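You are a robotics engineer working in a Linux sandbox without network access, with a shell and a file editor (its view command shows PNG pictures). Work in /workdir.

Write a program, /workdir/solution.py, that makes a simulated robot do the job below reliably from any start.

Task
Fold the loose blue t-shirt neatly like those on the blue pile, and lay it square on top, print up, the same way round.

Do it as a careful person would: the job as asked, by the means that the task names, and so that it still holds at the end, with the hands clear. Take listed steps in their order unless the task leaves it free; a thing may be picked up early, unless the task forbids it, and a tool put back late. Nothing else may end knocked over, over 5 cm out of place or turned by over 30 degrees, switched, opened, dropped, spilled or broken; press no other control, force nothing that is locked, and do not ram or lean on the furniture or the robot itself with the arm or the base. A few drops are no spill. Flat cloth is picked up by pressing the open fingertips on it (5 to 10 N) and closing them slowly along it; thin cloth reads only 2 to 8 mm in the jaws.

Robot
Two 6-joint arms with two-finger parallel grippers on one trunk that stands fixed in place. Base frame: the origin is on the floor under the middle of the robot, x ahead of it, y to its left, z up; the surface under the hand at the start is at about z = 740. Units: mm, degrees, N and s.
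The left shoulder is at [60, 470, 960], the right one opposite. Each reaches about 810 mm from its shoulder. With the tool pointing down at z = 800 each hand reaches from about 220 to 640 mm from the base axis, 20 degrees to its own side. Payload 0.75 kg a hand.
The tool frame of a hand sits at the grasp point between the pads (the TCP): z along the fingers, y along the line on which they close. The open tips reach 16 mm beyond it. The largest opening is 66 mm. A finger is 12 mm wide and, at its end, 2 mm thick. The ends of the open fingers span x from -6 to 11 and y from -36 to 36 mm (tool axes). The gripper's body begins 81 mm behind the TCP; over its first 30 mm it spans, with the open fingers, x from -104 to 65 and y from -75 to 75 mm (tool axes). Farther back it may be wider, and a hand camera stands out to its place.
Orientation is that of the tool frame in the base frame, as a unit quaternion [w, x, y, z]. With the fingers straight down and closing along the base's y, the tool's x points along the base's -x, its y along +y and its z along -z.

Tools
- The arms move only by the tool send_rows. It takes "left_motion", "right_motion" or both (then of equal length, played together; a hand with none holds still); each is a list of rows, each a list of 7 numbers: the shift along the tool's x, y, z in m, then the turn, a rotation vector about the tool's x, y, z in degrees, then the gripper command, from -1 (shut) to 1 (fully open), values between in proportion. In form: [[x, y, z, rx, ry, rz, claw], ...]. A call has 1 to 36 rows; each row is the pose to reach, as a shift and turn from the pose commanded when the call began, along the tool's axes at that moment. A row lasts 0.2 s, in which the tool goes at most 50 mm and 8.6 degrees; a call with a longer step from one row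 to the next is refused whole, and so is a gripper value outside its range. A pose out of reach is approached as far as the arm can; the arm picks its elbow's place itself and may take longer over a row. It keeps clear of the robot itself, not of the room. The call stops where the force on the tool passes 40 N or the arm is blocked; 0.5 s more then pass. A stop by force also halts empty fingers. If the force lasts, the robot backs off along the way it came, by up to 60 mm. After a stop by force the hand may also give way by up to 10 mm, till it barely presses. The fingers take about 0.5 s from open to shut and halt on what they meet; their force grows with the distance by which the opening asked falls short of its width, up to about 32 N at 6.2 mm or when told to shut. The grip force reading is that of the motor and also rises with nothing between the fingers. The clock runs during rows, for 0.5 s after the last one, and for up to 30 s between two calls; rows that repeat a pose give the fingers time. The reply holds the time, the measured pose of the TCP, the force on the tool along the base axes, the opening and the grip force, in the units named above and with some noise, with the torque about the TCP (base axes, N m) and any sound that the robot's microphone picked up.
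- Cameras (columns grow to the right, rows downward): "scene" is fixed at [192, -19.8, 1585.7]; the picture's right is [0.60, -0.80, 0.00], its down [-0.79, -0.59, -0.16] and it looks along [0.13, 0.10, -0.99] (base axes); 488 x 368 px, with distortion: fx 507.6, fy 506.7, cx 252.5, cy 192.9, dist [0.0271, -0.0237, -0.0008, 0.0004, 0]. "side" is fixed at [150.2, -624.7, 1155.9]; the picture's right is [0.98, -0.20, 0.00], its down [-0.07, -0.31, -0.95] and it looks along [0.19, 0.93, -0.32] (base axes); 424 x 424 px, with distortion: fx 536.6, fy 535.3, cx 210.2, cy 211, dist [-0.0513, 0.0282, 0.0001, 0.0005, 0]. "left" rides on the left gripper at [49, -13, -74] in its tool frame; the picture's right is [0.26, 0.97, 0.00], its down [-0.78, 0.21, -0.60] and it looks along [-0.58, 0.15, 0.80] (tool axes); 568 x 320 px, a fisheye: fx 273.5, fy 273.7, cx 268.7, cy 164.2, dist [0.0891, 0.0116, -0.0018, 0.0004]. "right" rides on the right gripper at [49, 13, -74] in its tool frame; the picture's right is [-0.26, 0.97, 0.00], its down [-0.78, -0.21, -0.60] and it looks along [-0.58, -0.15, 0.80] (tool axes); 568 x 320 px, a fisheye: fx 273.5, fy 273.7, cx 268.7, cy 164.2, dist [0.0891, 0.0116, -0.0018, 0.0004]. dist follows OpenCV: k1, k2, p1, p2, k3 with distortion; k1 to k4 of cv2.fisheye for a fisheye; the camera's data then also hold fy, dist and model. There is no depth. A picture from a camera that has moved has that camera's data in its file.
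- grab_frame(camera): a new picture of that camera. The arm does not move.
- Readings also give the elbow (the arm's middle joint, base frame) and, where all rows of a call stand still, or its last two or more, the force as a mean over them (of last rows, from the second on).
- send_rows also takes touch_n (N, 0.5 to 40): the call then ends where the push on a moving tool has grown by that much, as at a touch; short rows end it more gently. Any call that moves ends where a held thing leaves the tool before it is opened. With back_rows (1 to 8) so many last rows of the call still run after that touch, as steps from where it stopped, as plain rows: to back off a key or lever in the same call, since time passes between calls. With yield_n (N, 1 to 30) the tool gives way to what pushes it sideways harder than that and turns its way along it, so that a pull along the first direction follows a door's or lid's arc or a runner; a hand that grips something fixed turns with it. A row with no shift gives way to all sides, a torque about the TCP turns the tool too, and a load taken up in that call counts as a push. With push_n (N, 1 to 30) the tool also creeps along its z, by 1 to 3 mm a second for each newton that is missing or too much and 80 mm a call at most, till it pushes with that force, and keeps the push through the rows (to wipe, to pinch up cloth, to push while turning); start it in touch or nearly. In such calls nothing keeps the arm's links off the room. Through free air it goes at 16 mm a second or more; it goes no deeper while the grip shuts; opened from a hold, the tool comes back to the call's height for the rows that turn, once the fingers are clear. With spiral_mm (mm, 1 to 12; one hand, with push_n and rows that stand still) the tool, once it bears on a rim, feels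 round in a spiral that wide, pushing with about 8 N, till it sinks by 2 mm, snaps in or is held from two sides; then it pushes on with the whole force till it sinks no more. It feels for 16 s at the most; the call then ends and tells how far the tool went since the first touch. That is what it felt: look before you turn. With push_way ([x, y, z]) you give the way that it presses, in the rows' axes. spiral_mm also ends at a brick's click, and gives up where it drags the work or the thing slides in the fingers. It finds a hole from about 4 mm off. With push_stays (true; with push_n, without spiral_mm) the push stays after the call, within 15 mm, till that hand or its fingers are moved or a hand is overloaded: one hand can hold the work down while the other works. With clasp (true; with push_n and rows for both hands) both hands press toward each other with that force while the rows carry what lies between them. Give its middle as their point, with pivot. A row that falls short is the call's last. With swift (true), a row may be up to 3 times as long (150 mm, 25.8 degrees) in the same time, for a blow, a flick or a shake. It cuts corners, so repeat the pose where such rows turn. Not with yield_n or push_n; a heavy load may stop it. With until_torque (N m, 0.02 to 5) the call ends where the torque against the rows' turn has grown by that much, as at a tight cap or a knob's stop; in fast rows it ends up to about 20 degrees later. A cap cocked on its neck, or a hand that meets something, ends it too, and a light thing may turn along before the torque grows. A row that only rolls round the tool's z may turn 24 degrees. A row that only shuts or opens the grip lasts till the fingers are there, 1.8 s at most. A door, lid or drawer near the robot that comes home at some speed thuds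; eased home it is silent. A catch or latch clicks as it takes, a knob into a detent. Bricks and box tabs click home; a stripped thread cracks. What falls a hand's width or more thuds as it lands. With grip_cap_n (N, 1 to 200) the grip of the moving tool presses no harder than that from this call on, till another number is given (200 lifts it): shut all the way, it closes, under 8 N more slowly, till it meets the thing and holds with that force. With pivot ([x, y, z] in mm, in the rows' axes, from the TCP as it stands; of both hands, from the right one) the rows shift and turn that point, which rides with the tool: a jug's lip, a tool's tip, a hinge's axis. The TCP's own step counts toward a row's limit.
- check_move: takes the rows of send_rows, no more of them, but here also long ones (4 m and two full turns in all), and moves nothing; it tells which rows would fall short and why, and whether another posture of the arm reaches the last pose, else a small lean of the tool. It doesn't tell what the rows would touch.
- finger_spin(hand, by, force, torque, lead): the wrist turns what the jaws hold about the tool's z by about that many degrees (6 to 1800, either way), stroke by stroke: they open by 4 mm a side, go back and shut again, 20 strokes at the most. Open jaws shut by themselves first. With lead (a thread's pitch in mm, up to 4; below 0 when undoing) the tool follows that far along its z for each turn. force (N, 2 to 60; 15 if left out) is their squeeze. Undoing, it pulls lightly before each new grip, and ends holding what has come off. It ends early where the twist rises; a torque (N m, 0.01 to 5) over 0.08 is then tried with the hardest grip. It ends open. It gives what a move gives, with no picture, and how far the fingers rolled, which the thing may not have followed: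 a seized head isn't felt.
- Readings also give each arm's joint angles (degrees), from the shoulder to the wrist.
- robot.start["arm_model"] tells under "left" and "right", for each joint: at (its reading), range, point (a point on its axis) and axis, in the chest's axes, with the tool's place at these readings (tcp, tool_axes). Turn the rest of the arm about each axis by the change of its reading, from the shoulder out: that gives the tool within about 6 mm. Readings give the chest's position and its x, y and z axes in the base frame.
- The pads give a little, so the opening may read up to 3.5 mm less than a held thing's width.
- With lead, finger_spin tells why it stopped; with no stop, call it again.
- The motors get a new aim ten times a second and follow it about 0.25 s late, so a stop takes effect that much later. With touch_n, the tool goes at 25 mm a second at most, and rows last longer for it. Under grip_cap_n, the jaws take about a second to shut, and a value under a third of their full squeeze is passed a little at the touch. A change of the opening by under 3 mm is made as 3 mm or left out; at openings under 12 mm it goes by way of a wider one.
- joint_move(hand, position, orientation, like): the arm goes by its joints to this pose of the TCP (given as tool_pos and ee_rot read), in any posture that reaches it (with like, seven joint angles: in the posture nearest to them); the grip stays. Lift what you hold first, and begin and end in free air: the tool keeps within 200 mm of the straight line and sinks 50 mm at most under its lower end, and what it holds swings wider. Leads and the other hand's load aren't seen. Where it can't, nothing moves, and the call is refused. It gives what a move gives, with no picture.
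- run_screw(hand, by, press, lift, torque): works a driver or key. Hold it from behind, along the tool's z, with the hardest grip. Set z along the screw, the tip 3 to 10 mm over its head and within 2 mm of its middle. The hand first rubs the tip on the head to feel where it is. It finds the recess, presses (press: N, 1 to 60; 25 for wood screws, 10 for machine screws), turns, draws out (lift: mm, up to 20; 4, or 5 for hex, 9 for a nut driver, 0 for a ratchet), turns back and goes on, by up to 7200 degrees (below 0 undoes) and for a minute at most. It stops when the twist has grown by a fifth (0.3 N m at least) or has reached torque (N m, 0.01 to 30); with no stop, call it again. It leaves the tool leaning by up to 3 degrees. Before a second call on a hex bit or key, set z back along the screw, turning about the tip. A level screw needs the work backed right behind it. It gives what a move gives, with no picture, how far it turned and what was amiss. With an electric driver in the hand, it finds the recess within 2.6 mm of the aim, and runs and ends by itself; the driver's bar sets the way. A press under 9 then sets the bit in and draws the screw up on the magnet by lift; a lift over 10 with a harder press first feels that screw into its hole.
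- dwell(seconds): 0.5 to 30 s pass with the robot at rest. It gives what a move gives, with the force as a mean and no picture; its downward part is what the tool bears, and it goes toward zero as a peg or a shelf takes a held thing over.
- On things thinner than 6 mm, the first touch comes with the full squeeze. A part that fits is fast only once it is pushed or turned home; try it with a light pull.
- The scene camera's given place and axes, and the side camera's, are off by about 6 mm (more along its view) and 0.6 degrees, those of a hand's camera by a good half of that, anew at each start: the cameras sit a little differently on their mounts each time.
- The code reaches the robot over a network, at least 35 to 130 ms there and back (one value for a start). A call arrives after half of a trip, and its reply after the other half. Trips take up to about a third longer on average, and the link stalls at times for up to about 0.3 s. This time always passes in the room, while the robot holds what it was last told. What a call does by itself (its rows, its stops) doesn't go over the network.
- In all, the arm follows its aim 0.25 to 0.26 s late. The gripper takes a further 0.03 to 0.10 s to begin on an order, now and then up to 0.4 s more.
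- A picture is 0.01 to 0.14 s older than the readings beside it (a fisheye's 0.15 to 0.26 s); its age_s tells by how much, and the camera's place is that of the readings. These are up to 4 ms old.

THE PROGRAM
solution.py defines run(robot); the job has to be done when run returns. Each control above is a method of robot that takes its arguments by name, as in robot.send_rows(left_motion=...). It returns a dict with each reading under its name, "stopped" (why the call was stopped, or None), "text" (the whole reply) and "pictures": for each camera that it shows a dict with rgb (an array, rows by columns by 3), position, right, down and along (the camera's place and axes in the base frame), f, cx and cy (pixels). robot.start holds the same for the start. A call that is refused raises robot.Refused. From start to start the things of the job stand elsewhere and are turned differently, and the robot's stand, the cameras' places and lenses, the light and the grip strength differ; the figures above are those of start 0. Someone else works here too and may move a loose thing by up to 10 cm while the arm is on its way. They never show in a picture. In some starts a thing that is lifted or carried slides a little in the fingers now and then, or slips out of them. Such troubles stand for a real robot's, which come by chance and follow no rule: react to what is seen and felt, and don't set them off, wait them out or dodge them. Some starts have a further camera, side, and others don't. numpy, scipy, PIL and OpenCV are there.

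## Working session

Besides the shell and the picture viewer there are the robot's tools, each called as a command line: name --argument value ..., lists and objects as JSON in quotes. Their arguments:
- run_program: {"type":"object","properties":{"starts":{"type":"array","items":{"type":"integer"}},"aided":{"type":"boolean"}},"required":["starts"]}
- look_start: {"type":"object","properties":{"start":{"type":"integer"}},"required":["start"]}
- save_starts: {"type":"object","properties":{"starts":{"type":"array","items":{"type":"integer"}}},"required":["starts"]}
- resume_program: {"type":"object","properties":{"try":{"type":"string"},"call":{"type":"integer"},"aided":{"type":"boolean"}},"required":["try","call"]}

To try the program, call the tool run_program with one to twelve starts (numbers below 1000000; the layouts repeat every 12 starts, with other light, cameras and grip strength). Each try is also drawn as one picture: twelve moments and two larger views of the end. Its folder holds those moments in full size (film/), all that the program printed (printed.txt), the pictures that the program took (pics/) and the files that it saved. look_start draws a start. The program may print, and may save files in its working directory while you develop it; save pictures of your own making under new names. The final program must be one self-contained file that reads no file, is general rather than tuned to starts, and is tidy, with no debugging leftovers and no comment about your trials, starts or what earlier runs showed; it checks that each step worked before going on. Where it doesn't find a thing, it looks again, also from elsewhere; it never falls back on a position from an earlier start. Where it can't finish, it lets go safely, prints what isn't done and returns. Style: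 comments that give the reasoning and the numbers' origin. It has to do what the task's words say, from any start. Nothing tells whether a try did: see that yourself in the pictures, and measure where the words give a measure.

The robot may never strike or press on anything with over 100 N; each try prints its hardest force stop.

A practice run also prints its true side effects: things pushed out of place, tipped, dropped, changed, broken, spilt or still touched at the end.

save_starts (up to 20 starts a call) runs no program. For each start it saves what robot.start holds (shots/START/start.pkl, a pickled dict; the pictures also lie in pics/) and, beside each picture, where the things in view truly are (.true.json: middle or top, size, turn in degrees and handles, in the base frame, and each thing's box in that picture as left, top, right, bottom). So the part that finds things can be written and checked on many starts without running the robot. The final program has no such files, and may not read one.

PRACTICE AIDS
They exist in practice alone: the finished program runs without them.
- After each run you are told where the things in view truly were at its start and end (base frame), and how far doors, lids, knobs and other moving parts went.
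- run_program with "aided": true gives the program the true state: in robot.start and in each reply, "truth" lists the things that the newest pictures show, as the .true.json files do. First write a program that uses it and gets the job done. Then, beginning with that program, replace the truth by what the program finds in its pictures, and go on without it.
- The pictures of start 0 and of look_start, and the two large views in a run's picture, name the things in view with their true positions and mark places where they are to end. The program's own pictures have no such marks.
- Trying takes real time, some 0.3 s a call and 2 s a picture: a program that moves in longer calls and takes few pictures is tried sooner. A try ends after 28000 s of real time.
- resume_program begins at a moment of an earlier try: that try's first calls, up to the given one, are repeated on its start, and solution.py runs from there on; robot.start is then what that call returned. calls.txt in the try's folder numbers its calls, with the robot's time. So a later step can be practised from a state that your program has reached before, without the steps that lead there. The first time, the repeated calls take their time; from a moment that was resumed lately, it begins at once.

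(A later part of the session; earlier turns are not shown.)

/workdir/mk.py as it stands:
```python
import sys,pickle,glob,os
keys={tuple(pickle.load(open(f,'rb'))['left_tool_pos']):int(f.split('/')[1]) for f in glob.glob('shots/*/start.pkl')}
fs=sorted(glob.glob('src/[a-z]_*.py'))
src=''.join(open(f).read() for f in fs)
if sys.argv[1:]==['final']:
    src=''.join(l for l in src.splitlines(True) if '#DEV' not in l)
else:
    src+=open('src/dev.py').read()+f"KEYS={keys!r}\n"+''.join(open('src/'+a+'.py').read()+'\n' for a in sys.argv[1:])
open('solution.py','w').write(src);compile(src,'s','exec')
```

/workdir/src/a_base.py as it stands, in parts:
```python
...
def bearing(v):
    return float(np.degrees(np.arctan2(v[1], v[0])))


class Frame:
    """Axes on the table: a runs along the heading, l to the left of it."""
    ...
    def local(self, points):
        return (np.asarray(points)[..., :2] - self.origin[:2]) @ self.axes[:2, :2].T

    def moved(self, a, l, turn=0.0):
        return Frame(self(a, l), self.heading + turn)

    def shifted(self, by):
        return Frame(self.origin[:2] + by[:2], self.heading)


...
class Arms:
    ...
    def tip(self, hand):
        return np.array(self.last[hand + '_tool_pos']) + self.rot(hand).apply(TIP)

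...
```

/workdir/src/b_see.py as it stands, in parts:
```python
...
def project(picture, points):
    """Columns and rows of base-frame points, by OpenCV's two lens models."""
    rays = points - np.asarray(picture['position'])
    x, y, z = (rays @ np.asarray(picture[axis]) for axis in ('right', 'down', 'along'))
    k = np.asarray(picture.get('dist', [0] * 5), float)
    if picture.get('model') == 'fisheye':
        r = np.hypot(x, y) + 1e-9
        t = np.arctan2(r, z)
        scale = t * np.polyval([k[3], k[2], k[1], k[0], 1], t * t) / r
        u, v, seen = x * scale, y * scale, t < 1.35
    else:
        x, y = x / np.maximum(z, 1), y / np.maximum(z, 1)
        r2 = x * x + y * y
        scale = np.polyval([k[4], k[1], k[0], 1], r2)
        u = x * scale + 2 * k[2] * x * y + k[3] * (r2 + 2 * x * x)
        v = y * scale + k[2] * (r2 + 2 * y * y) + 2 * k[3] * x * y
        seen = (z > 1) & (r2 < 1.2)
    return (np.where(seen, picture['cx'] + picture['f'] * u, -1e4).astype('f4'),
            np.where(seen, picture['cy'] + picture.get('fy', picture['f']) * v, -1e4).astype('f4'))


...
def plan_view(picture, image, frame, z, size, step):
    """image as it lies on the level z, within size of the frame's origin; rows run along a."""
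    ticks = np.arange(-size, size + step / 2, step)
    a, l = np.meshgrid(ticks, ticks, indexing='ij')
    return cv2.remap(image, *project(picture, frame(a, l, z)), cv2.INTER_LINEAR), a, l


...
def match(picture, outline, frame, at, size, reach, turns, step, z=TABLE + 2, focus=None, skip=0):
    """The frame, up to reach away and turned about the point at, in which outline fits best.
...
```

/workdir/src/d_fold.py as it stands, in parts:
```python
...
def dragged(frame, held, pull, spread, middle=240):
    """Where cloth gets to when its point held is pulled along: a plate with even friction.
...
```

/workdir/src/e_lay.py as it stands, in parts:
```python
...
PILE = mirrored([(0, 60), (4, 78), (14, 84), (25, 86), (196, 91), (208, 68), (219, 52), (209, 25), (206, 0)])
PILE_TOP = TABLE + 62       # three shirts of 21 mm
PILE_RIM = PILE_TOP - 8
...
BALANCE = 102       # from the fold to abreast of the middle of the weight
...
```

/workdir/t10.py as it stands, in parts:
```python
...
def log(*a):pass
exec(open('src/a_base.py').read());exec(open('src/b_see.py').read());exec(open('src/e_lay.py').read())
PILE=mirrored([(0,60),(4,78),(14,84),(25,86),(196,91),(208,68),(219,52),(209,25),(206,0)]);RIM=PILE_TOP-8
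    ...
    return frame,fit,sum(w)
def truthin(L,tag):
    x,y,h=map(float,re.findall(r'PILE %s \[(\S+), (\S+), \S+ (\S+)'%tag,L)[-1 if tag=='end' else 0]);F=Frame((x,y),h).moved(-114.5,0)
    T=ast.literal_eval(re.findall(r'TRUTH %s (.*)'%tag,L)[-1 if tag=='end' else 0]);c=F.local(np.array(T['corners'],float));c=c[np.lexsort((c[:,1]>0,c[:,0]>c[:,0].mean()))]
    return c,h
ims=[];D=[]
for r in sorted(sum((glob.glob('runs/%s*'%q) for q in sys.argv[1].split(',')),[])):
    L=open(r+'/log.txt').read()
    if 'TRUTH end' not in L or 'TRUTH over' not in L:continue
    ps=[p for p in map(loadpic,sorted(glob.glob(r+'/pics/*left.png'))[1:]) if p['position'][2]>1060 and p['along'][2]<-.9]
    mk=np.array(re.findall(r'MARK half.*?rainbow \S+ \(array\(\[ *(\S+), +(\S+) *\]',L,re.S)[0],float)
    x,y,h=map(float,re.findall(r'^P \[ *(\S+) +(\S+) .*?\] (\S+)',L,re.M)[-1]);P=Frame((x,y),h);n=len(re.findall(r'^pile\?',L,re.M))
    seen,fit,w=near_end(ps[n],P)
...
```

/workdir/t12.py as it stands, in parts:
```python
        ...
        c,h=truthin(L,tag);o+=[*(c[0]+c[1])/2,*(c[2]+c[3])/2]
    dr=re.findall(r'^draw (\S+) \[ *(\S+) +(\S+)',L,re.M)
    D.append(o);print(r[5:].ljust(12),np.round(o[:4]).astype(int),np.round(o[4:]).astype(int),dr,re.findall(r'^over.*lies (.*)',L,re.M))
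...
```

View /workdir/m.png

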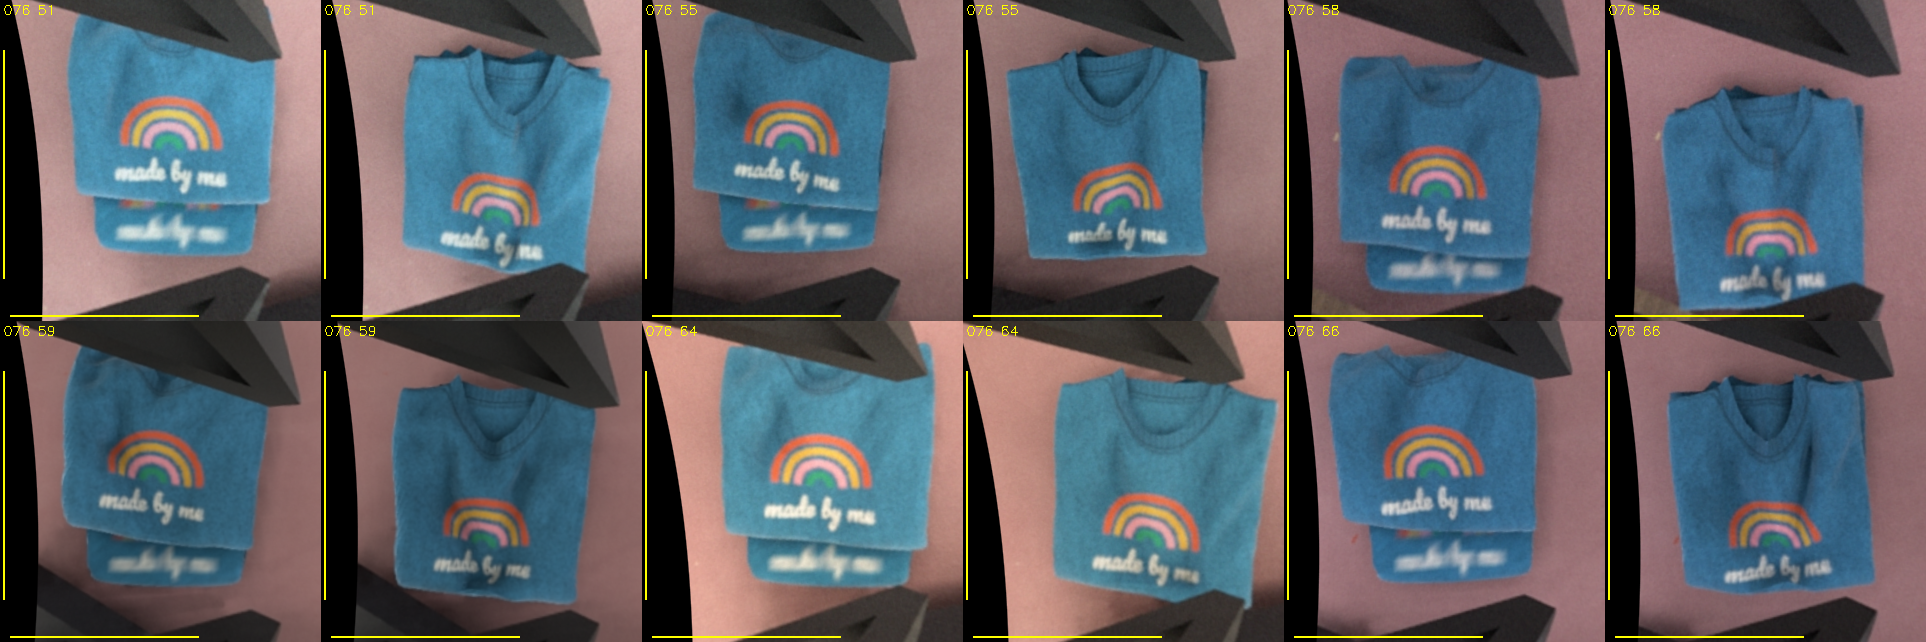

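```bash
cd /workdir && cat > t18.py <<'EOF'
import glob,cv2,numpy as np,re,sys,ast
from geo import *
def log(*a):pass
exec(open('src/a_base.py').read());exec(open('src/b_see.py').read());exec(open('src/d_fold.py').read());exec(open('src/e_lay.py').read())
exec('def truthin'+open('t10.py').read().split('def truthin')[1].split('ims=[]')[0])
ims=[];D=[]
def arr(s):return np.array(s.split(),float)
for r in sorted(sum((glob.glob('runs/%s*'%q) for q in sys.argv[1].split(',')),[])):
    L=open(r+'/log.txt').read();T=L[L.index('\nover'):]
    al=list(map(loadpic,sorted(glob.glob(r+'/pics/*left.png'))[1:]))
    i=len(al)-1
    while al[i]['position'][2]>1060:i-=1
    p=al[i];x,y,h=map(float,re.findall(r'^P \[ *(\S+) +(\S+) .*?\] (\S+)',L,re.M)[-1])
    dh,a0,l0,h0=map(float,re.findall(r'over \[.*?\] (\S+) \S+ lies \[ *(\S+) +(\S+?) *\] (\S+)',T)[0]);P=Frame((x,y),h+dh)
    g,e=re.findall(r'down .*?\[(.*?)\] e\[(.*?)\]',T)[-1];tip=arr(g)+arr(e);rise=tip[2]-PILE_TOP
    g,e=re.findall(r'shut .*?\[(.*?)\] e\[(.*?)\]',T)[-1];tip2=arr(g)+arr(e)
    g,e=re.findall(r'drawn .*?\[(.*?)\] e\[(.*?)\]',T)[-1];tip3=arr(g)+arr(e)
    l,pa,pl=map(float,re.findall(r'draw (\S+) \[ *(\S+) +(\S+)',T)[0]);want=Frame((a0,l0),h0)(-1,l+6)[:2]
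    F=Frame(tip[:2],P.heading).moved(*-want)
    for _ in range(2):
        G,fit=match(p,PILE,F,(0,75),80,36,range(-12,13,2),1,z=PILE_RIM+rise,focus=40);F=F.shifted(G(0,75)-F(0,75))
    got=F.local(tip)
    c0,_=truthin(L,'over');c1,_=truthin(L,'end');n0,f0,n1,f1=c0[:2].mean(0),c0[2:].mean(0),c1[:2].mean(0),c1[2:].mean(0)
    B=Frame(n0-(7,0),bearing(f0-n0));pull=np.r_[F.local(tip3)-F.local(tip2),0]
    d=[(f1-n1)[1]-(f0-n0)[1]]
    for q in(want,got):
        E=dragged(B,(18,B.local(q)[1]-6),pull-(8,0,0),65,BALANCE);d.append(195*np.radians(E.heading-B.heading))
    D.append([d[0]-d[1],d[0]-d[2],got[1]-want[1],rise,tip[0]])
    print(r[5:].ljust(12),'rise',round(rise),'want',want.round(),'got',got.round(),'shut',(F.local(tip2)-got).round(),'pull',pull[:2].round(),(pa,pl),'fit %.2f'%fit,'turn',np.round(d),'near',round((n1-n0)[1]))
    im=np.ascontiguousarray(plan_view(p,np.ascontiguousarray(p['rgb'][:,:,::-1]),F.moved(30,30),PILE_RIM+rise,100,.8)[0][::-1,::-1])
    cv2.polylines(im,[np.round(np.c_[130-PILE[:,1],130-PILE[:,0]]/.8).astype('i4')],1,(0,255,255));cv2.putText(im,r[5:],(3,14),0,0.45,(0,255,255),1)
    for q,col in((want,(0,255,0)),(got,(0,0,255))):cv2.circle(im,(int((130-q[1])/.8),int((130-q[0])/.8)),3,col,-1)
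    ims.append(im)
print(np.mean(D,0).round(1),np.std(D,0).round(1));print(np.corrcoef(np.array(D).T).round(2))
while len(ims)%7:ims.append(ims[0]*0)
cv2.imwrite('m.png',np.vstack([np.hstack(ims[i:i+7]) for i in range(0,len(ims),7)]))
EOF
python t18.py 074,075,076
```

```text
074_start39  rise -2 want [57. 11.] got [58. 12.] shut [9. 1.] pull [-64. -18.] (-58.0, -12.0) fit 0.95 turn [ 0. 18. 19.] near -13
074_start43  rise 5 want [67. -9.] got [59. -5.] shut [3. 1.] pull [-66. -13.] (-68.0, -18.0) fit 0.96 turn [ -2. -21. -17.] near -12
074_start44  rise 1 want [42.  4.] got [39. -4.] shut [6. 1.] pull [-48.  -8.] (-43.0, -6.0) fit 0.94 turn [-2.  4. -2.] near -7
074_start45  rise -1 want [58.  7.] got [57.  6.] shut [ 8. -0.] pull [-66. -15.] (-59.0, -12.0) fit 0.98 turn [ 5. 14. 13.] near -15
074_start52  rise -3 want [66. -5.] got [72. -8.] shut [13. -0.] pull [-72.   4.] (-68.0, 6.0) fit 0.94 turn [-32. -13. -17.] near 8
074_start54  rise 2 want [63. 16.] got [61. 21.] shut [5. 1.] pull [-69. -20.] (-63.0, -18.0) fit 0.97 turn [24. 29. 34.] near -21
075_start46  rise -2 want [74. -8.] got [ 78. -13.] shut [ 9. -1.] pull [-75.   1.] (-76.0, 0.0) fit 0.99 turn [  0. -14. -20.] near 5
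075_start47  rise 1 want [49.  5.] got [49.  2.] shut [ 7. -0.] pull [-46. -10.] (-50.0, -12.0) fit 0.93 turn [11.  5.  3.] near -8
075_start49  rise 5 want [50. 38.] got [49. 40.] shut [ 7. -1.] pull [-46.   4.] (-50.0, 6.0) fit 0.96 turn [19. 23. 25.] near -1
075_start50  rise -3 want [50. 11.] got [46. -4.] shut [11.  2.] pull [-51.  -6.] (-51.0, 0.0) fit 0.94 turn [20. 10. -3.] near -9
075_start53  rise -1 want [59. 11.] got [61. 19.] shut [ 7. -1.] pull [-56.   2.] (-59.0, 6.0) fit 0.95 turn [ 7.  8. 15.] near -2
075_start56  rise 2 want [47. -0.] got [45. -6.] shut [6. 2.] pull [-46.  14.] (-49.0, 12.0) fit 0.97 turn [-17. -22. -26.] near 15
075_start57  rise -1 want [48. -4.] got [49. -4.] shut [6. 0.] pull [-47.  -7.] (-49.0, -6.0) fit 0.94 turn [-3. -2. -2.] near -7
075_start72  rise 4 want [59. 27.] got [57. 33.] shut [ 3. -1.] pull [-51.  -8.] (-59.0, -6.0) fit 0.96 turn [43. 25. 29.] near -17
076_start51  rise -3 want [65.  1.] got [65. -5.] shut [11.  2.] pull [-65.  -9.] (-66.0, 0.0) fit 0.96 turn [-9.  3. -3.] near -3
076_start55  rise 3 want [57. 15.] got [53. 13.] shut [3. 1.] pull [-52.  -7.] (-58.0, -6.0) fit 0.97 turn [29. 11.  9.] near -12
076_start58  rise -3 want [51.  8.] got [54.  7.] shut [10. -1.] pull [-51. -11.] (-51.0, -12.0) fit 0.95 turn [6. 8. 7.] near -14
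076_start59  rise 1 want [53. 15.] got [52. 14.] shut [ 9. -1.] pull [-55.  -5.] (-54.0, -6.0) fit 0.97 turn [-2. 14. 13.] near -6
076_start64  rise -4 want [52.  0.] got [55. -5.] shut [11.  1.] pull [-52. -10.] (-53.0, -6.0) fit 0.92 turn [-17.   7.   3.] near -3
076_start66  rise 2 want [58.  1.] got [57.  3.] shut [6. 0.] pull [-57. -15.] (-59.0, -12.0) fit 0.96 turn [0. 5. 7.] near -15
[-1.600e+00 -3.000e-01 -1.400e+00  2.000e-01  3.282e+02] [12.6 13.1  5.2  2.8 23.2]
[[ 1.    0.94  0.07  0.51  0.37]
 [ 0.94  1.   -0.28  0.31  0.32]
 [ 0.07 -0.28  1.    0.48  0.08]
 [ 0.51  0.31  0.48  1.    0.33]
 [ 0.37  0.32  0.08  0.33  1.  ]]
```

View /workdir/m.png

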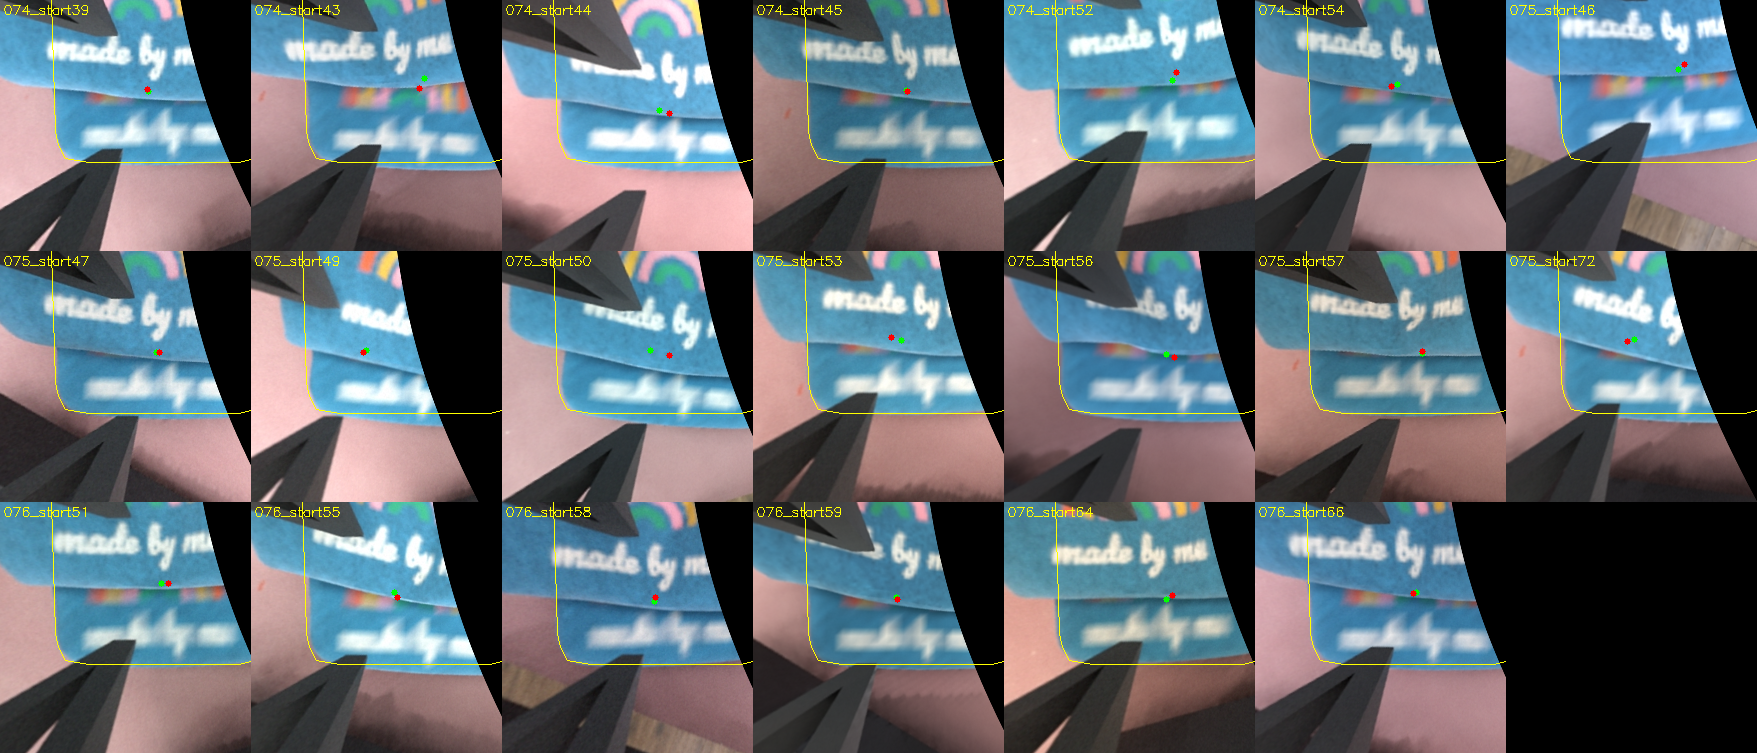

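```bash
cd /workdir && python mk.py final && wc -l solution.py && sed -n 1,420p solution.py
```

```text
1125 solution.py
"""Folds the loose t-shirt like those on the pile, and lays it square on top of them.

The shirt lies face down with its hem toward the robot. Each side is turned in by its cuff, and
both hands lay the collar end over the hem, which brings the print up. Only the left hand reaches
the pile, and a folded shirt falls open if one hand lifts it. So that hand tows it: first round on
the table, to head like the pile, then up onto the pile, and last square with the pile's edges.

Cloth is only ever pulled, since it buckles when pushed. Lengths are in mm, angles in degrees.
"""
import re

import cv2
import numpy as np
from scipy import ndimage
from scipy.spatial.transform import Rotation as Rot

HANDS = ('left', 'right')
SIDE = {'left': 1, 'right': -1}
TABLE = 740.0           # its height in the base frame
CLOTH = TABLE + 4       # top of the flat shirt: two layers of 2 mm


class Trouble(Exception):
    """A step did not work; the text says which."""


# ---------------------------------------------------------------- geometry

def unit(angle):
    return np.array([np.cos(np.radians(angle)), np.sin(np.radians(angle)), 0.0])


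def bearing(v):
    return float(np.degrees(np.arctan2(v[1], v[0])))


class Frame:
    """Axes on the table: a runs along the heading, l to the left of it."""

    def __init__(self, origin, heading):
        self.origin = np.array([origin[0], origin[1], 0.0])
        self.heading = float(heading)
        self.axes = np.array([unit(heading), unit(heading + 90), [0, 0, 1]])

    def __call__(self, a, l, z=0.0):
        return self.origin + np.stack(np.broadcast_arrays(a, l, z), -1) @ self.axes

    def local(self, points):
        return (np.asarray(points)[..., :2] - self.origin[:2]) @ self.axes[:2, :2].T

    def moved(self, a, l, turn=0.0):
        return Frame(self(a, l), self.heading + turn)

    def shifted(self, by):
        return Frame(self.origin[:2] + by[:2], self.heading)


# -------------------------------------------------------------------- arms

SHOULDER = {h: np.array([60.0, 470.0 * SIDE[h], 960.0]) for h in HANDS}
TIP = np.array([2.0, 0.0, 16.0])    # middle of the fingertips, tool axes
CAMERA = np.array([49.0, -13.0, -74.0]) - TIP       # the left hand's camera, from there
# Corners of the gripper's body, camera and fingers, tool axes.
HULL = np.array([(x, y, -81) for x in (-37, 25) for y in (-73, 73)]
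                + [(61, y, z) for y in (-25, 25) for z in (-62, -86)] + [(-104, y, -81) for y in (-20, 20)]
                + [(x, y, -55) for x in (-25, 25) for y in (-37, 37)]
                + [(0, y, 16) for y in (-20, 20)], float)
SHORTFALL = re.compile(r'(left|right) hand out of reach.*?row (\d+).*?short by ([\d.]+) mm and ([\d.]+)')


def posture(azimuth, tilt=0.0):
    """Fingers down, leaning by tilt toward azimuth and closing level across it."""
    return Rot.from_euler('ZY', [azimuth, 180 - tilt], degrees=True)


def tilt_of(rot):
    return np.degrees(np.arccos(np.clip(-rot.apply([0, 0, 1])[2], -1, 1)))


def in_reach(hand, tip, rot, spare=0.0):
    """The wrist lies 216 mm behind the tips, on two links of 303 mm.

    The shoulder joint ends with the upper arm 9 degrees above level; 2 more are kept.
    """
    wrist = tip - rot.apply([2, 0, 216]) - SHOULDER[hand]
    far = np.linalg.norm(wrist) + spare
    return far <= 594 and np.degrees(np.arccos(far / 606) + np.arcsin(wrist[2] / far)) >= 11


def reached(hand, tip, rot, spare):
    """The pose nearest to this one that is in reach: it leans out first, then falls short.

    At 48 degrees the hand's camera comes down to the level of the tips.
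    """
    out = bearing(tip - SHOULDER[hand])
    while not in_reach(hand, tip, rot, spare if tilt_of(rot) < 40 else 0):
        if tilt_of(rot) < 48:
            rot = Rot.from_rotvec(unit(out - 90) * np.radians(0.5)) * rot
        else:
            tip = tip - unit(out)
    return tip, rot


def level_posture(hand, tip, azimuth, least=0, spare=6):
    """Posture in which both fingertips meet the table at tip, or None if there is none."""
    for tilt in range(least, 43, 2):
        if in_reach(hand, np.r_[tip[:2], TABLE - 10], posture(azimuth, tilt), spare):
            return posture(azimuth, tilt)
    return None


def plate_gap(tip, rot):
    """Room between the hand and the robot's base plate (x < 175, z < 830)."""
    points = tip + rot.apply(HULL - TIP)
    return np.maximum(points[:, 0] - 175, points[:, 2] - 830).min()


def pose(hand, tip, rot, opening=0, spare=0):
    """The nearest pose that is in reach and keeps the 13 mm from the plate that the robot asks for."""
    for _ in range(3):
        while plate_gap(tip, rot) < 13:
            tip = tip + [1, 0, 0]
        tip, rot = reached(hand, tip, rot, spare)
    return tip, rot, opening


def claw(opening):
    return -1.0 if opening <= 0 else min(1.0, opening / 33 - 1)


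class Arms:
    """Moves the fingertips through absolute poses: (place, rotation, opening in mm)."""

    def __init__(self, robot):
        self.robot = robot
        self.last = robot.start
        self.goal = {h: (self.tip(h), self.rot(h), 66) for h in HANDS}
        self.scene_error = np.zeros(3)      # where the hands find things, less where the scene camera shows them

    def rot(self, hand):
        w, x, y, z = self.last[hand + '_ee_rot']
        return Rot.from_quat([x, y, z, w])

    def tip(self, hand):
        return np.array(self.last[hand + '_tool_pos']) + self.rot(hand).apply(TIP)

    def lag(self, hand):
        """How far the soft arm rests from its command."""
        return self.tip(hand) - self.goal[hand][0]

    def width(self, hand):
        return self.last[hand + '_gripper_width']

    def press(self, hand):
        return self.last[hand + '_contact_force'][2]

    def picture(self, camera):
        reply = self.robot.grab_frame(camera=camera)
        picture = reply['pictures'][camera]
        return dict(picture, position=picture['position'] + self.scene_error) if camera == 'scene' else picture

    def nudge(self, hand, by=(0, 0, 0), opening=None):
        tip, rot, old = self.goal[hand]
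        return tip + by, rot, old if opening is None else opening

    def play(self, paths, **options):
        """Runs the hands' lists of poses together, cut into rows of lawful length."""
        count = max(len(path) for path in paths.values())
        rows, at = {h: [] for h in paths}, {h: self.goal[h] for h in paths}
        for i in range(count):
            to = {h: path[min(i, len(path) - 1)] for h, path in paths.items()}
            turns = {h: (to[h][1] * at[h][1].inv()).as_rotvec() for h in paths}
            # A row may go 50 mm and 8.6 degrees. In a turn the TCP goes up to 3 mm farther than the tips.
            parts = 1 + int(max(max(np.linalg.norm(to[h][0] - at[h][0]) / 46,
                                    np.degrees(np.linalg.norm(turns[h])) / 8.4) for h in paths))
            for h in paths:
                rows[h] += [(at[h][0] + (to[h][0] - at[h][0]) * u, Rot.from_rotvec(turns[h] * u) * at[h][1], to[h][2])
                            for u in np.arange(1, parts + 1) / parts]
            at = to
        done = self.send({h: rows[h][:36] for h in paths}, options)
        if any(rows[h][done:] for h in paths):
            self.play({h: rows[h][done:] for h in paths}, **options)

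    def send(self, rows, options):
        """One call. Gives how many rows were run, since a row that falls short is a call's last."""
        motions = {}
        for h, poses in rows.items():
            tip0, rot0, _ = self.goal[h]
            back, tcp0 = rot0.inv(), tip0 - rot0.apply(TIP)
            motions[h + '_motion'] = [[*(back.apply(tip - rot.apply(TIP) - tcp0) / 1000).tolist(),
                                       *(back * rot).as_rotvec(degrees=True).tolist(), claw(opening)]
                                      for tip, rot, opening in poses]
        self.last = self.robot.send_rows(**motions, **options)
        short = SHORTFALL.findall(self.last['text'])
        done = min([int(row) for _, row, _, _ in short] + [len(poses) for poses in rows.values()])
        for h, poses in rows.items():
            self.goal[h] = poses[done - 1]
        # Rows count from the pose commanded. After a shortfall or a stop, that is about where the hand is.
        for h, _, millimetres, degrees in short:
            tip, rot, opening = self.goal[h]
            self.goal[h] = (self.tip(h) if float(millimetres) > 5 else tip,
                            self.rot(h) if float(degrees) > 1 else rot, opening)
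        if self.last['stopped']:
            for h in rows:
                self.rebase(h)
            raise Trouble('a move was stopped: ' + self.last['stopped'])
        return done

    def rebase(self, hand):
        self.goal[hand] = self.tip(hand), self.rot(hand), self.goal[hand][2]

    def park(self, hands=HANDS):
        """High up and aside, where the hands hide nothing of the shirt from the scene camera."""
        self.play({h: [(np.array([300.0, 540.0 * SIDE[h], 995.0]), posture(-50 * SIDE[h]), self.goal[h][2])]
                   for h in hands})
        # Here a hand rests within 9 mm and 2 degrees of its command. More is left over from a stop.
        for h in hands:
            if np.linalg.norm(self.lag(h)) > 10 or (self.rot(h) * self.goal[h][1].inv()).magnitude() > np.radians(2.5):
                self.rebase(h)

    def clear(self):
        """Lets go of everything, lifts the hands straight off the cloth and parks them."""
        low = [h for h in HANDS if self.tip(h)[2] < 900]
        if low:
            let_go(self, low, 44)
        self.park()


def let_go(arms, hands, opening, lift=90, away=None):
    """Opens and lifts the hands. One that presses is eased first, or its opening fingers would snag.

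    The finger on the cloth would push up a ridge as it opens, so a hand that has laid cloth down
    moves away from it meanwhile, by the vector given: a little more than that finger's stroke.
    """
    # Each step is a share of the way away, a height and an opening.
    if away:
        steps = [(0, 0, 16), (0.3, 0, 16), (0.6, 0, (16 + opening) / 2), (0.9, 4, opening)]
    else:
        steps, away = [(0, 0, opening)], dict.fromkeys(hands, 0)
    steps = [(0, 0, None), *steps, (1, 20, opening), (1, lift, opening)]
    ease = {h: np.clip(arms.lag(h)[2] - 5, 0, 15) for h in hands}
    arms.play({h: [pose(h, *arms.nudge(h, u * away[h] + np.array([0, 0, ease[h] + up]), width))
                   for u, up, width in steps] for h in hands})

# ------------------------------------------------------------------ seeing

def mirrored(half):
    return np.array(half + [(a, -l) for a, l in half[::-1]], float)


# Outline of the flat shirt from the middle of its hem, as the cameras measure it: hem corner,
# armpit, the cuff's two ends, shoulder, collar, neck.
SHIRT = mirrored([(0, 166.5), (262, 166), (250, 203), (344, 253), (405, 138), (436, 68), (448, 53),
                  (437, 25), (434, 0)])
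# The same with both sides folded in: hem corner, shoulder corner, collar, neck.
STRIP = mirrored([(0, 90), (420, 93), (423, 78), (439, 56), (429, 25), (428, 0)])


def project(picture, points):
    """Columns and rows of base-frame points, by OpenCV's two lens models."""
    rays = points - np.asarray(picture['position'])
    x, y, z = (rays @ np.asarray(picture[axis]) for axis in ('right', 'down', 'along'))
    k = np.asarray(picture.get('dist', [0] * 5), float)
    if picture.get('model') == 'fisheye':
        r = np.hypot(x, y) + 1e-9
        t = np.arctan2(r, z)
        scale = t * np.polyval([k[3], k[2], k[1], k[0], 1], t * t) / r
        u, v, seen = x * scale, y * scale, t < 1.35
    else:
        x, y = x / np.maximum(z, 1), y / np.maximum(z, 1)
        r2 = x * x + y * y
        scale = np.polyval([k[4], k[1], k[0], 1], r2)
        u = x * scale + 2 * k[2] * x * y + k[3] * (r2 + 2 * x * x)
        v = y * scale + k[2] * (r2 + 2 * y * y) + 2 * k[3] * x * y
        seen = (z > 1) & (r2 < 1.2)
    return (np.where(seen, picture['cx'] + picture['f'] * u, -1e4).astype('f4'),
            np.where(seen, picture['cy'] + picture.get('fy', picture['f']) * v, -1e4).astype('f4'))


def colours(picture):
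    """Red, green and blue, and the warmth: red against green, which changes little with light and shadow."""
    red, green, blue = np.moveaxis(cv2.GaussianBlur(np.ascontiguousarray(picture['rgb'], 'f4'), (0, 0), 0.9), 2, 0)
    return red, green, blue, (red - green) / (red + green + 10)


def evidence(picture):
    """+1 for blue cloth with its print, -1 for the table, 0 for the grey robot, which may hide either."""
    red, green, blue, warmth = colours(picture)
    # The cloth's warmth is about -0.3, the robot's 0 and the table's 0.1.
    cloth = ndimage.binary_opening(warmth < -0.11, np.ones((3, 3)))
    # The white lettering counts too, also where it runs over an edge. Its strokes are this wide.
    stroke = 12 if picture.get('model') == 'fisheye' else 4
    letters = (warmth < 0.02) & (green > 130) & (red > 120) & ndimage.binary_dilation(cloth, iterations=stroke)
    # The fingers mirror the table, but with less than half of its pink.
    pink = np.percentile(warmth, 85).clip(0.06, 0.16)
    table = np.maximum(np.clip(4 * warmth / pink - 1.8, 0, 1), green > 170)
    # The rainbow's red and yellow are much deeper than that pink.
    paint = (red > green + 10) & ((red > 1.8 * green + 10) | (green > 1.35 * blue + 10))
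    table[ndimage.binary_dilation(paint, iterations=stroke // 3)] = 0
    return np.where(ndimage.binary_fill_holes(cloth | letters), 1, -table).astype('f4')


def plan_view(picture, image, frame, z, size, step):
    """image as it lies on the level z, within size of the frame's origin; rows run along a."""
    ticks = np.arange(-size, size + step / 2, step)
    a, l = np.meshgrid(ticks, ticks, indexing='ij')
    return cv2.remap(image, *project(picture, frame(a, l, z)), cv2.INTER_LINEAR), a, l


def drawn(corners, cells):
    """The polygon with these corners (row, column) as a square image."""
    sixteenths = np.round(corners[:, ::-1] * 16).astype('i4')
    return cv2.fillPoly(np.zeros((cells, cells), 'u1'), [sixteenths], 1, cv2.LINE_8, 4)


def match(picture, outline, frame, at, size, reach, turns, step, z=TABLE + 2, focus=None, skip=0):
    """The frame, up to reach away and turned about the point at, in which outline fits best.

    Also gives the share of the evidence that agrees (1 is all). With focus, what lies within
    that distance of at counts most. skip names a side (1 is the left) that is left out.
    """
    size, reach = round(size / step) * step, round(reach / step) * step
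    middle = frame.moved(*at)
    seen, a, l = plan_view(picture, evidence(picture), middle, z, size, step)
    if focus:
        seen *= np.exp(-(a * a + l * l) / (2 * focus ** 2)).astype('f4')
    seen[skip * (l + at[1]) > 60] = 0
    # Without both cloth and table in view there is no edge to go by.
    if min(seen.clip(0, 1).sum(), -seen.clip(-1, 0).sum()) < 0.03 * np.abs(seen).sum() + 1:
        return frame, 0.0
    cells, best = round(2 * (size + reach) / step) + 1, None
    for turn in turns:
        shape = drawn((Frame((0, 0), turn)(*(outline - at).T)[:, :2] + size + reach) / step, cells)
        score = cv2.matchTemplate(shape.astype('f4') * 2 - 1, seen, cv2.TM_CCORR) / np.abs(seen).sum()
        shifts = reach - np.arange(len(score)) * step
        # Along a straight edge all shifts fit alike, so the smallest is preferred.
        merit = score - 0.01 * (shifts[:, None] ** 2 + shifts ** 2) / reach ** 2 - (3e-5 * turn ** 2 if focus else 0)
        i, j = np.unravel_index(merit.argmax(), merit.shape)
        if best is None or merit[i, j] > best[0]:
            best = merit[i, j], float(score[i, j]), middle.moved(shifts[i], shifts[j], turn)
    return best[2].moved(-at[0], -at[1]), best[1]


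def locate(picture, outline, frame, reach, turn=16, z=TABLE + 2, skip=0):
    """Where the shirt, with this outline, has got to from frame: first roughly, then finely."""
    middle = (outline[:, 0].max() / 2, 0)
    size, step = middle[0] + 65, 3 if reach <= 60 else 5
    turns = np.arange(-turn, turn + 1, step - 1)
    frame, _ = match(picture, outline, frame, middle, size + reach / 3, reach, turns, step, z, skip=skip)
    frame, fit = match(picture, outline, frame, middle, size, 3 * step, np.arange(-3, 3.1, 0.5), 1.5, z, skip=skip)
    # A true outline agrees with nearly all of the evidence; a sleeve out of place costs a tenth.
    if fit < 0.85:
        raise Trouble('the shirt does not lie as it should')
    return frame


def silhouette(picture, outline, frame, z=TABLE + 8):
    """The true rim, in frame's axes, of cloth that has about this outline.

    Not every scene camera sees the whole table; where it sees nothing, the outline stands in.
    Folded edges are round and stand out most about 8 mm over the table.
    """
    middle = np.array([outline[:, 0].max() / 2, 0])
    seen, _, _ = plan_view(picture, evidence(picture), frame.moved(*middle), z, 330, 1)
    expected = drawn(outline - middle + 330, len(seen)) > 0
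    hidden = ndimage.binary_dilation(ndimage.binary_opening(seen == 0, np.ones((15, 15))), iterations=4)
    pieces, _ = ndimage.label(np.where(hidden, expected, seen > 0))
    if not pieces[expected].any():
        raise Trouble('the shirt is not in its place')
    piece = (pieces == np.bincount(pieces[expected & (pieces > 0)]).argmax()).astype('u1')
    rim = max(cv2.findContours(piece, cv2.RETR_EXTERNAL, cv2.CHAIN_APPROX_NONE)[0], key=len)
    return rim[:, 0, ::-1] + middle - 330


def rainbow(picture, frame, z, turns=range(-24, 25)):
    """The frame of the print, from the middle of the rainbow's base to its crown, in a folded shirt's axes."""
    green, warmth = (plan_view(picture, image, frame.moved(90, 0), z, 159, 1.5)[0] for image in colours(picture)[1::2])
    # The table is warm too, but has no cloth or grey hand on both sides of it.
    cool = ndimage.binary_opening(warmth < 0.02, np.ones((5, 5))).cumsum(axis=1)
    # The thin white lettering is blurred into the blue, but is paler and brighter than that.
    cloth = warmth < -0.11
    letters = (warmth > 0.6 * np.median(warmth[cloth])) & (green > 1.1 * np.median(green[cloth]))
    printed = ((warmth > 0.06) | letters) & (cool > 0) & (cool < cool[:, -1:])
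    cells, best = np.moveaxis(np.mgrid[-51:52, -51:52] * 1.5, 0, -1), (0, None)
    for turn in turns:
        # The warm arcs fill half a ring from 22 to 50 mm. The lettering is a band of 116 by 17 mm below it.
        a, l = np.moveaxis(Frame((0, 0), turn).local(cells), -1, 0)
        ring = np.clip(a / 1.5 + 0.5, 0, 1) * (abs(np.hypot(a, l) - 36) < 14)
        shape = ring + np.clip((8.5 - abs(a + 29.5)) / 1.5 + 0.5, 0, 1) * (abs(l) < 58)
        around = (a > -46) & (np.hypot(a.clip(0), l) < 64)
        score = cv2.matchTemplate(printed.astype('f4'), (2 * shape - around).astype('f4'), cv2.TM_CCORR)
        score = ndimage.gaussian_filter(score, 1) / ring.sum()
        i, j = np.unravel_index(score.argmax(), score.shape)
        if score[i, j] > best[0]:
            best = score[i, j], Frame((i * 1.5 + 7.5, j * 1.5 - 82.5), turn)
    if best[0] < 0.2:       # a whole print scores about 1
        raise Trouble('the print does not show')
    return best[1]


def edge_beyond(picture, frame, span, lanes, z=TABLE + 8, last=False):
    """Where, within span, the cloth first or last ends along each lane l. Lanes that an arm hides are left out."""
    steps = np.arange(*span)
    seen = cv2.remap(evidence(picture), *project(picture, frame(steps, lanes[:, None], z)), cv2.INTER_LINEAR)
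    # An end is cloth with bare table right behind it.
    table = ndimage.minimum_filter1d(seen < -0.3, 8, axis=1)
    ends = (seen[:, :-10] > 0) & (seen[:, 1:-9] <= 0) & table[:, 10:]
    clear = ends.any(axis=1)
    found = ends.cumsum(axis=1).argmax(axis=1) if last else ends.argmax(axis=1)
    return lanes[clear], steps[found[clear]] + 0.5


def line_through(xs, ys, ends, wish):
    """The best line's values at the two ends. Where too little shows, it is taken to lie as wished."""
    share = (xs - ends[0]) / (ends[1] - ends[0])
    return np.linalg.lstsq(np.r_[np.c_[1 - share, share], 0.5 * np.eye(2)], np.r_[ys, 0.5 * wish], rcond=None)[0]


def side_at(rim, side, a, span=25):
    """How far the rim (in a frame's axes) lies to that side of the axis, round a."""
```

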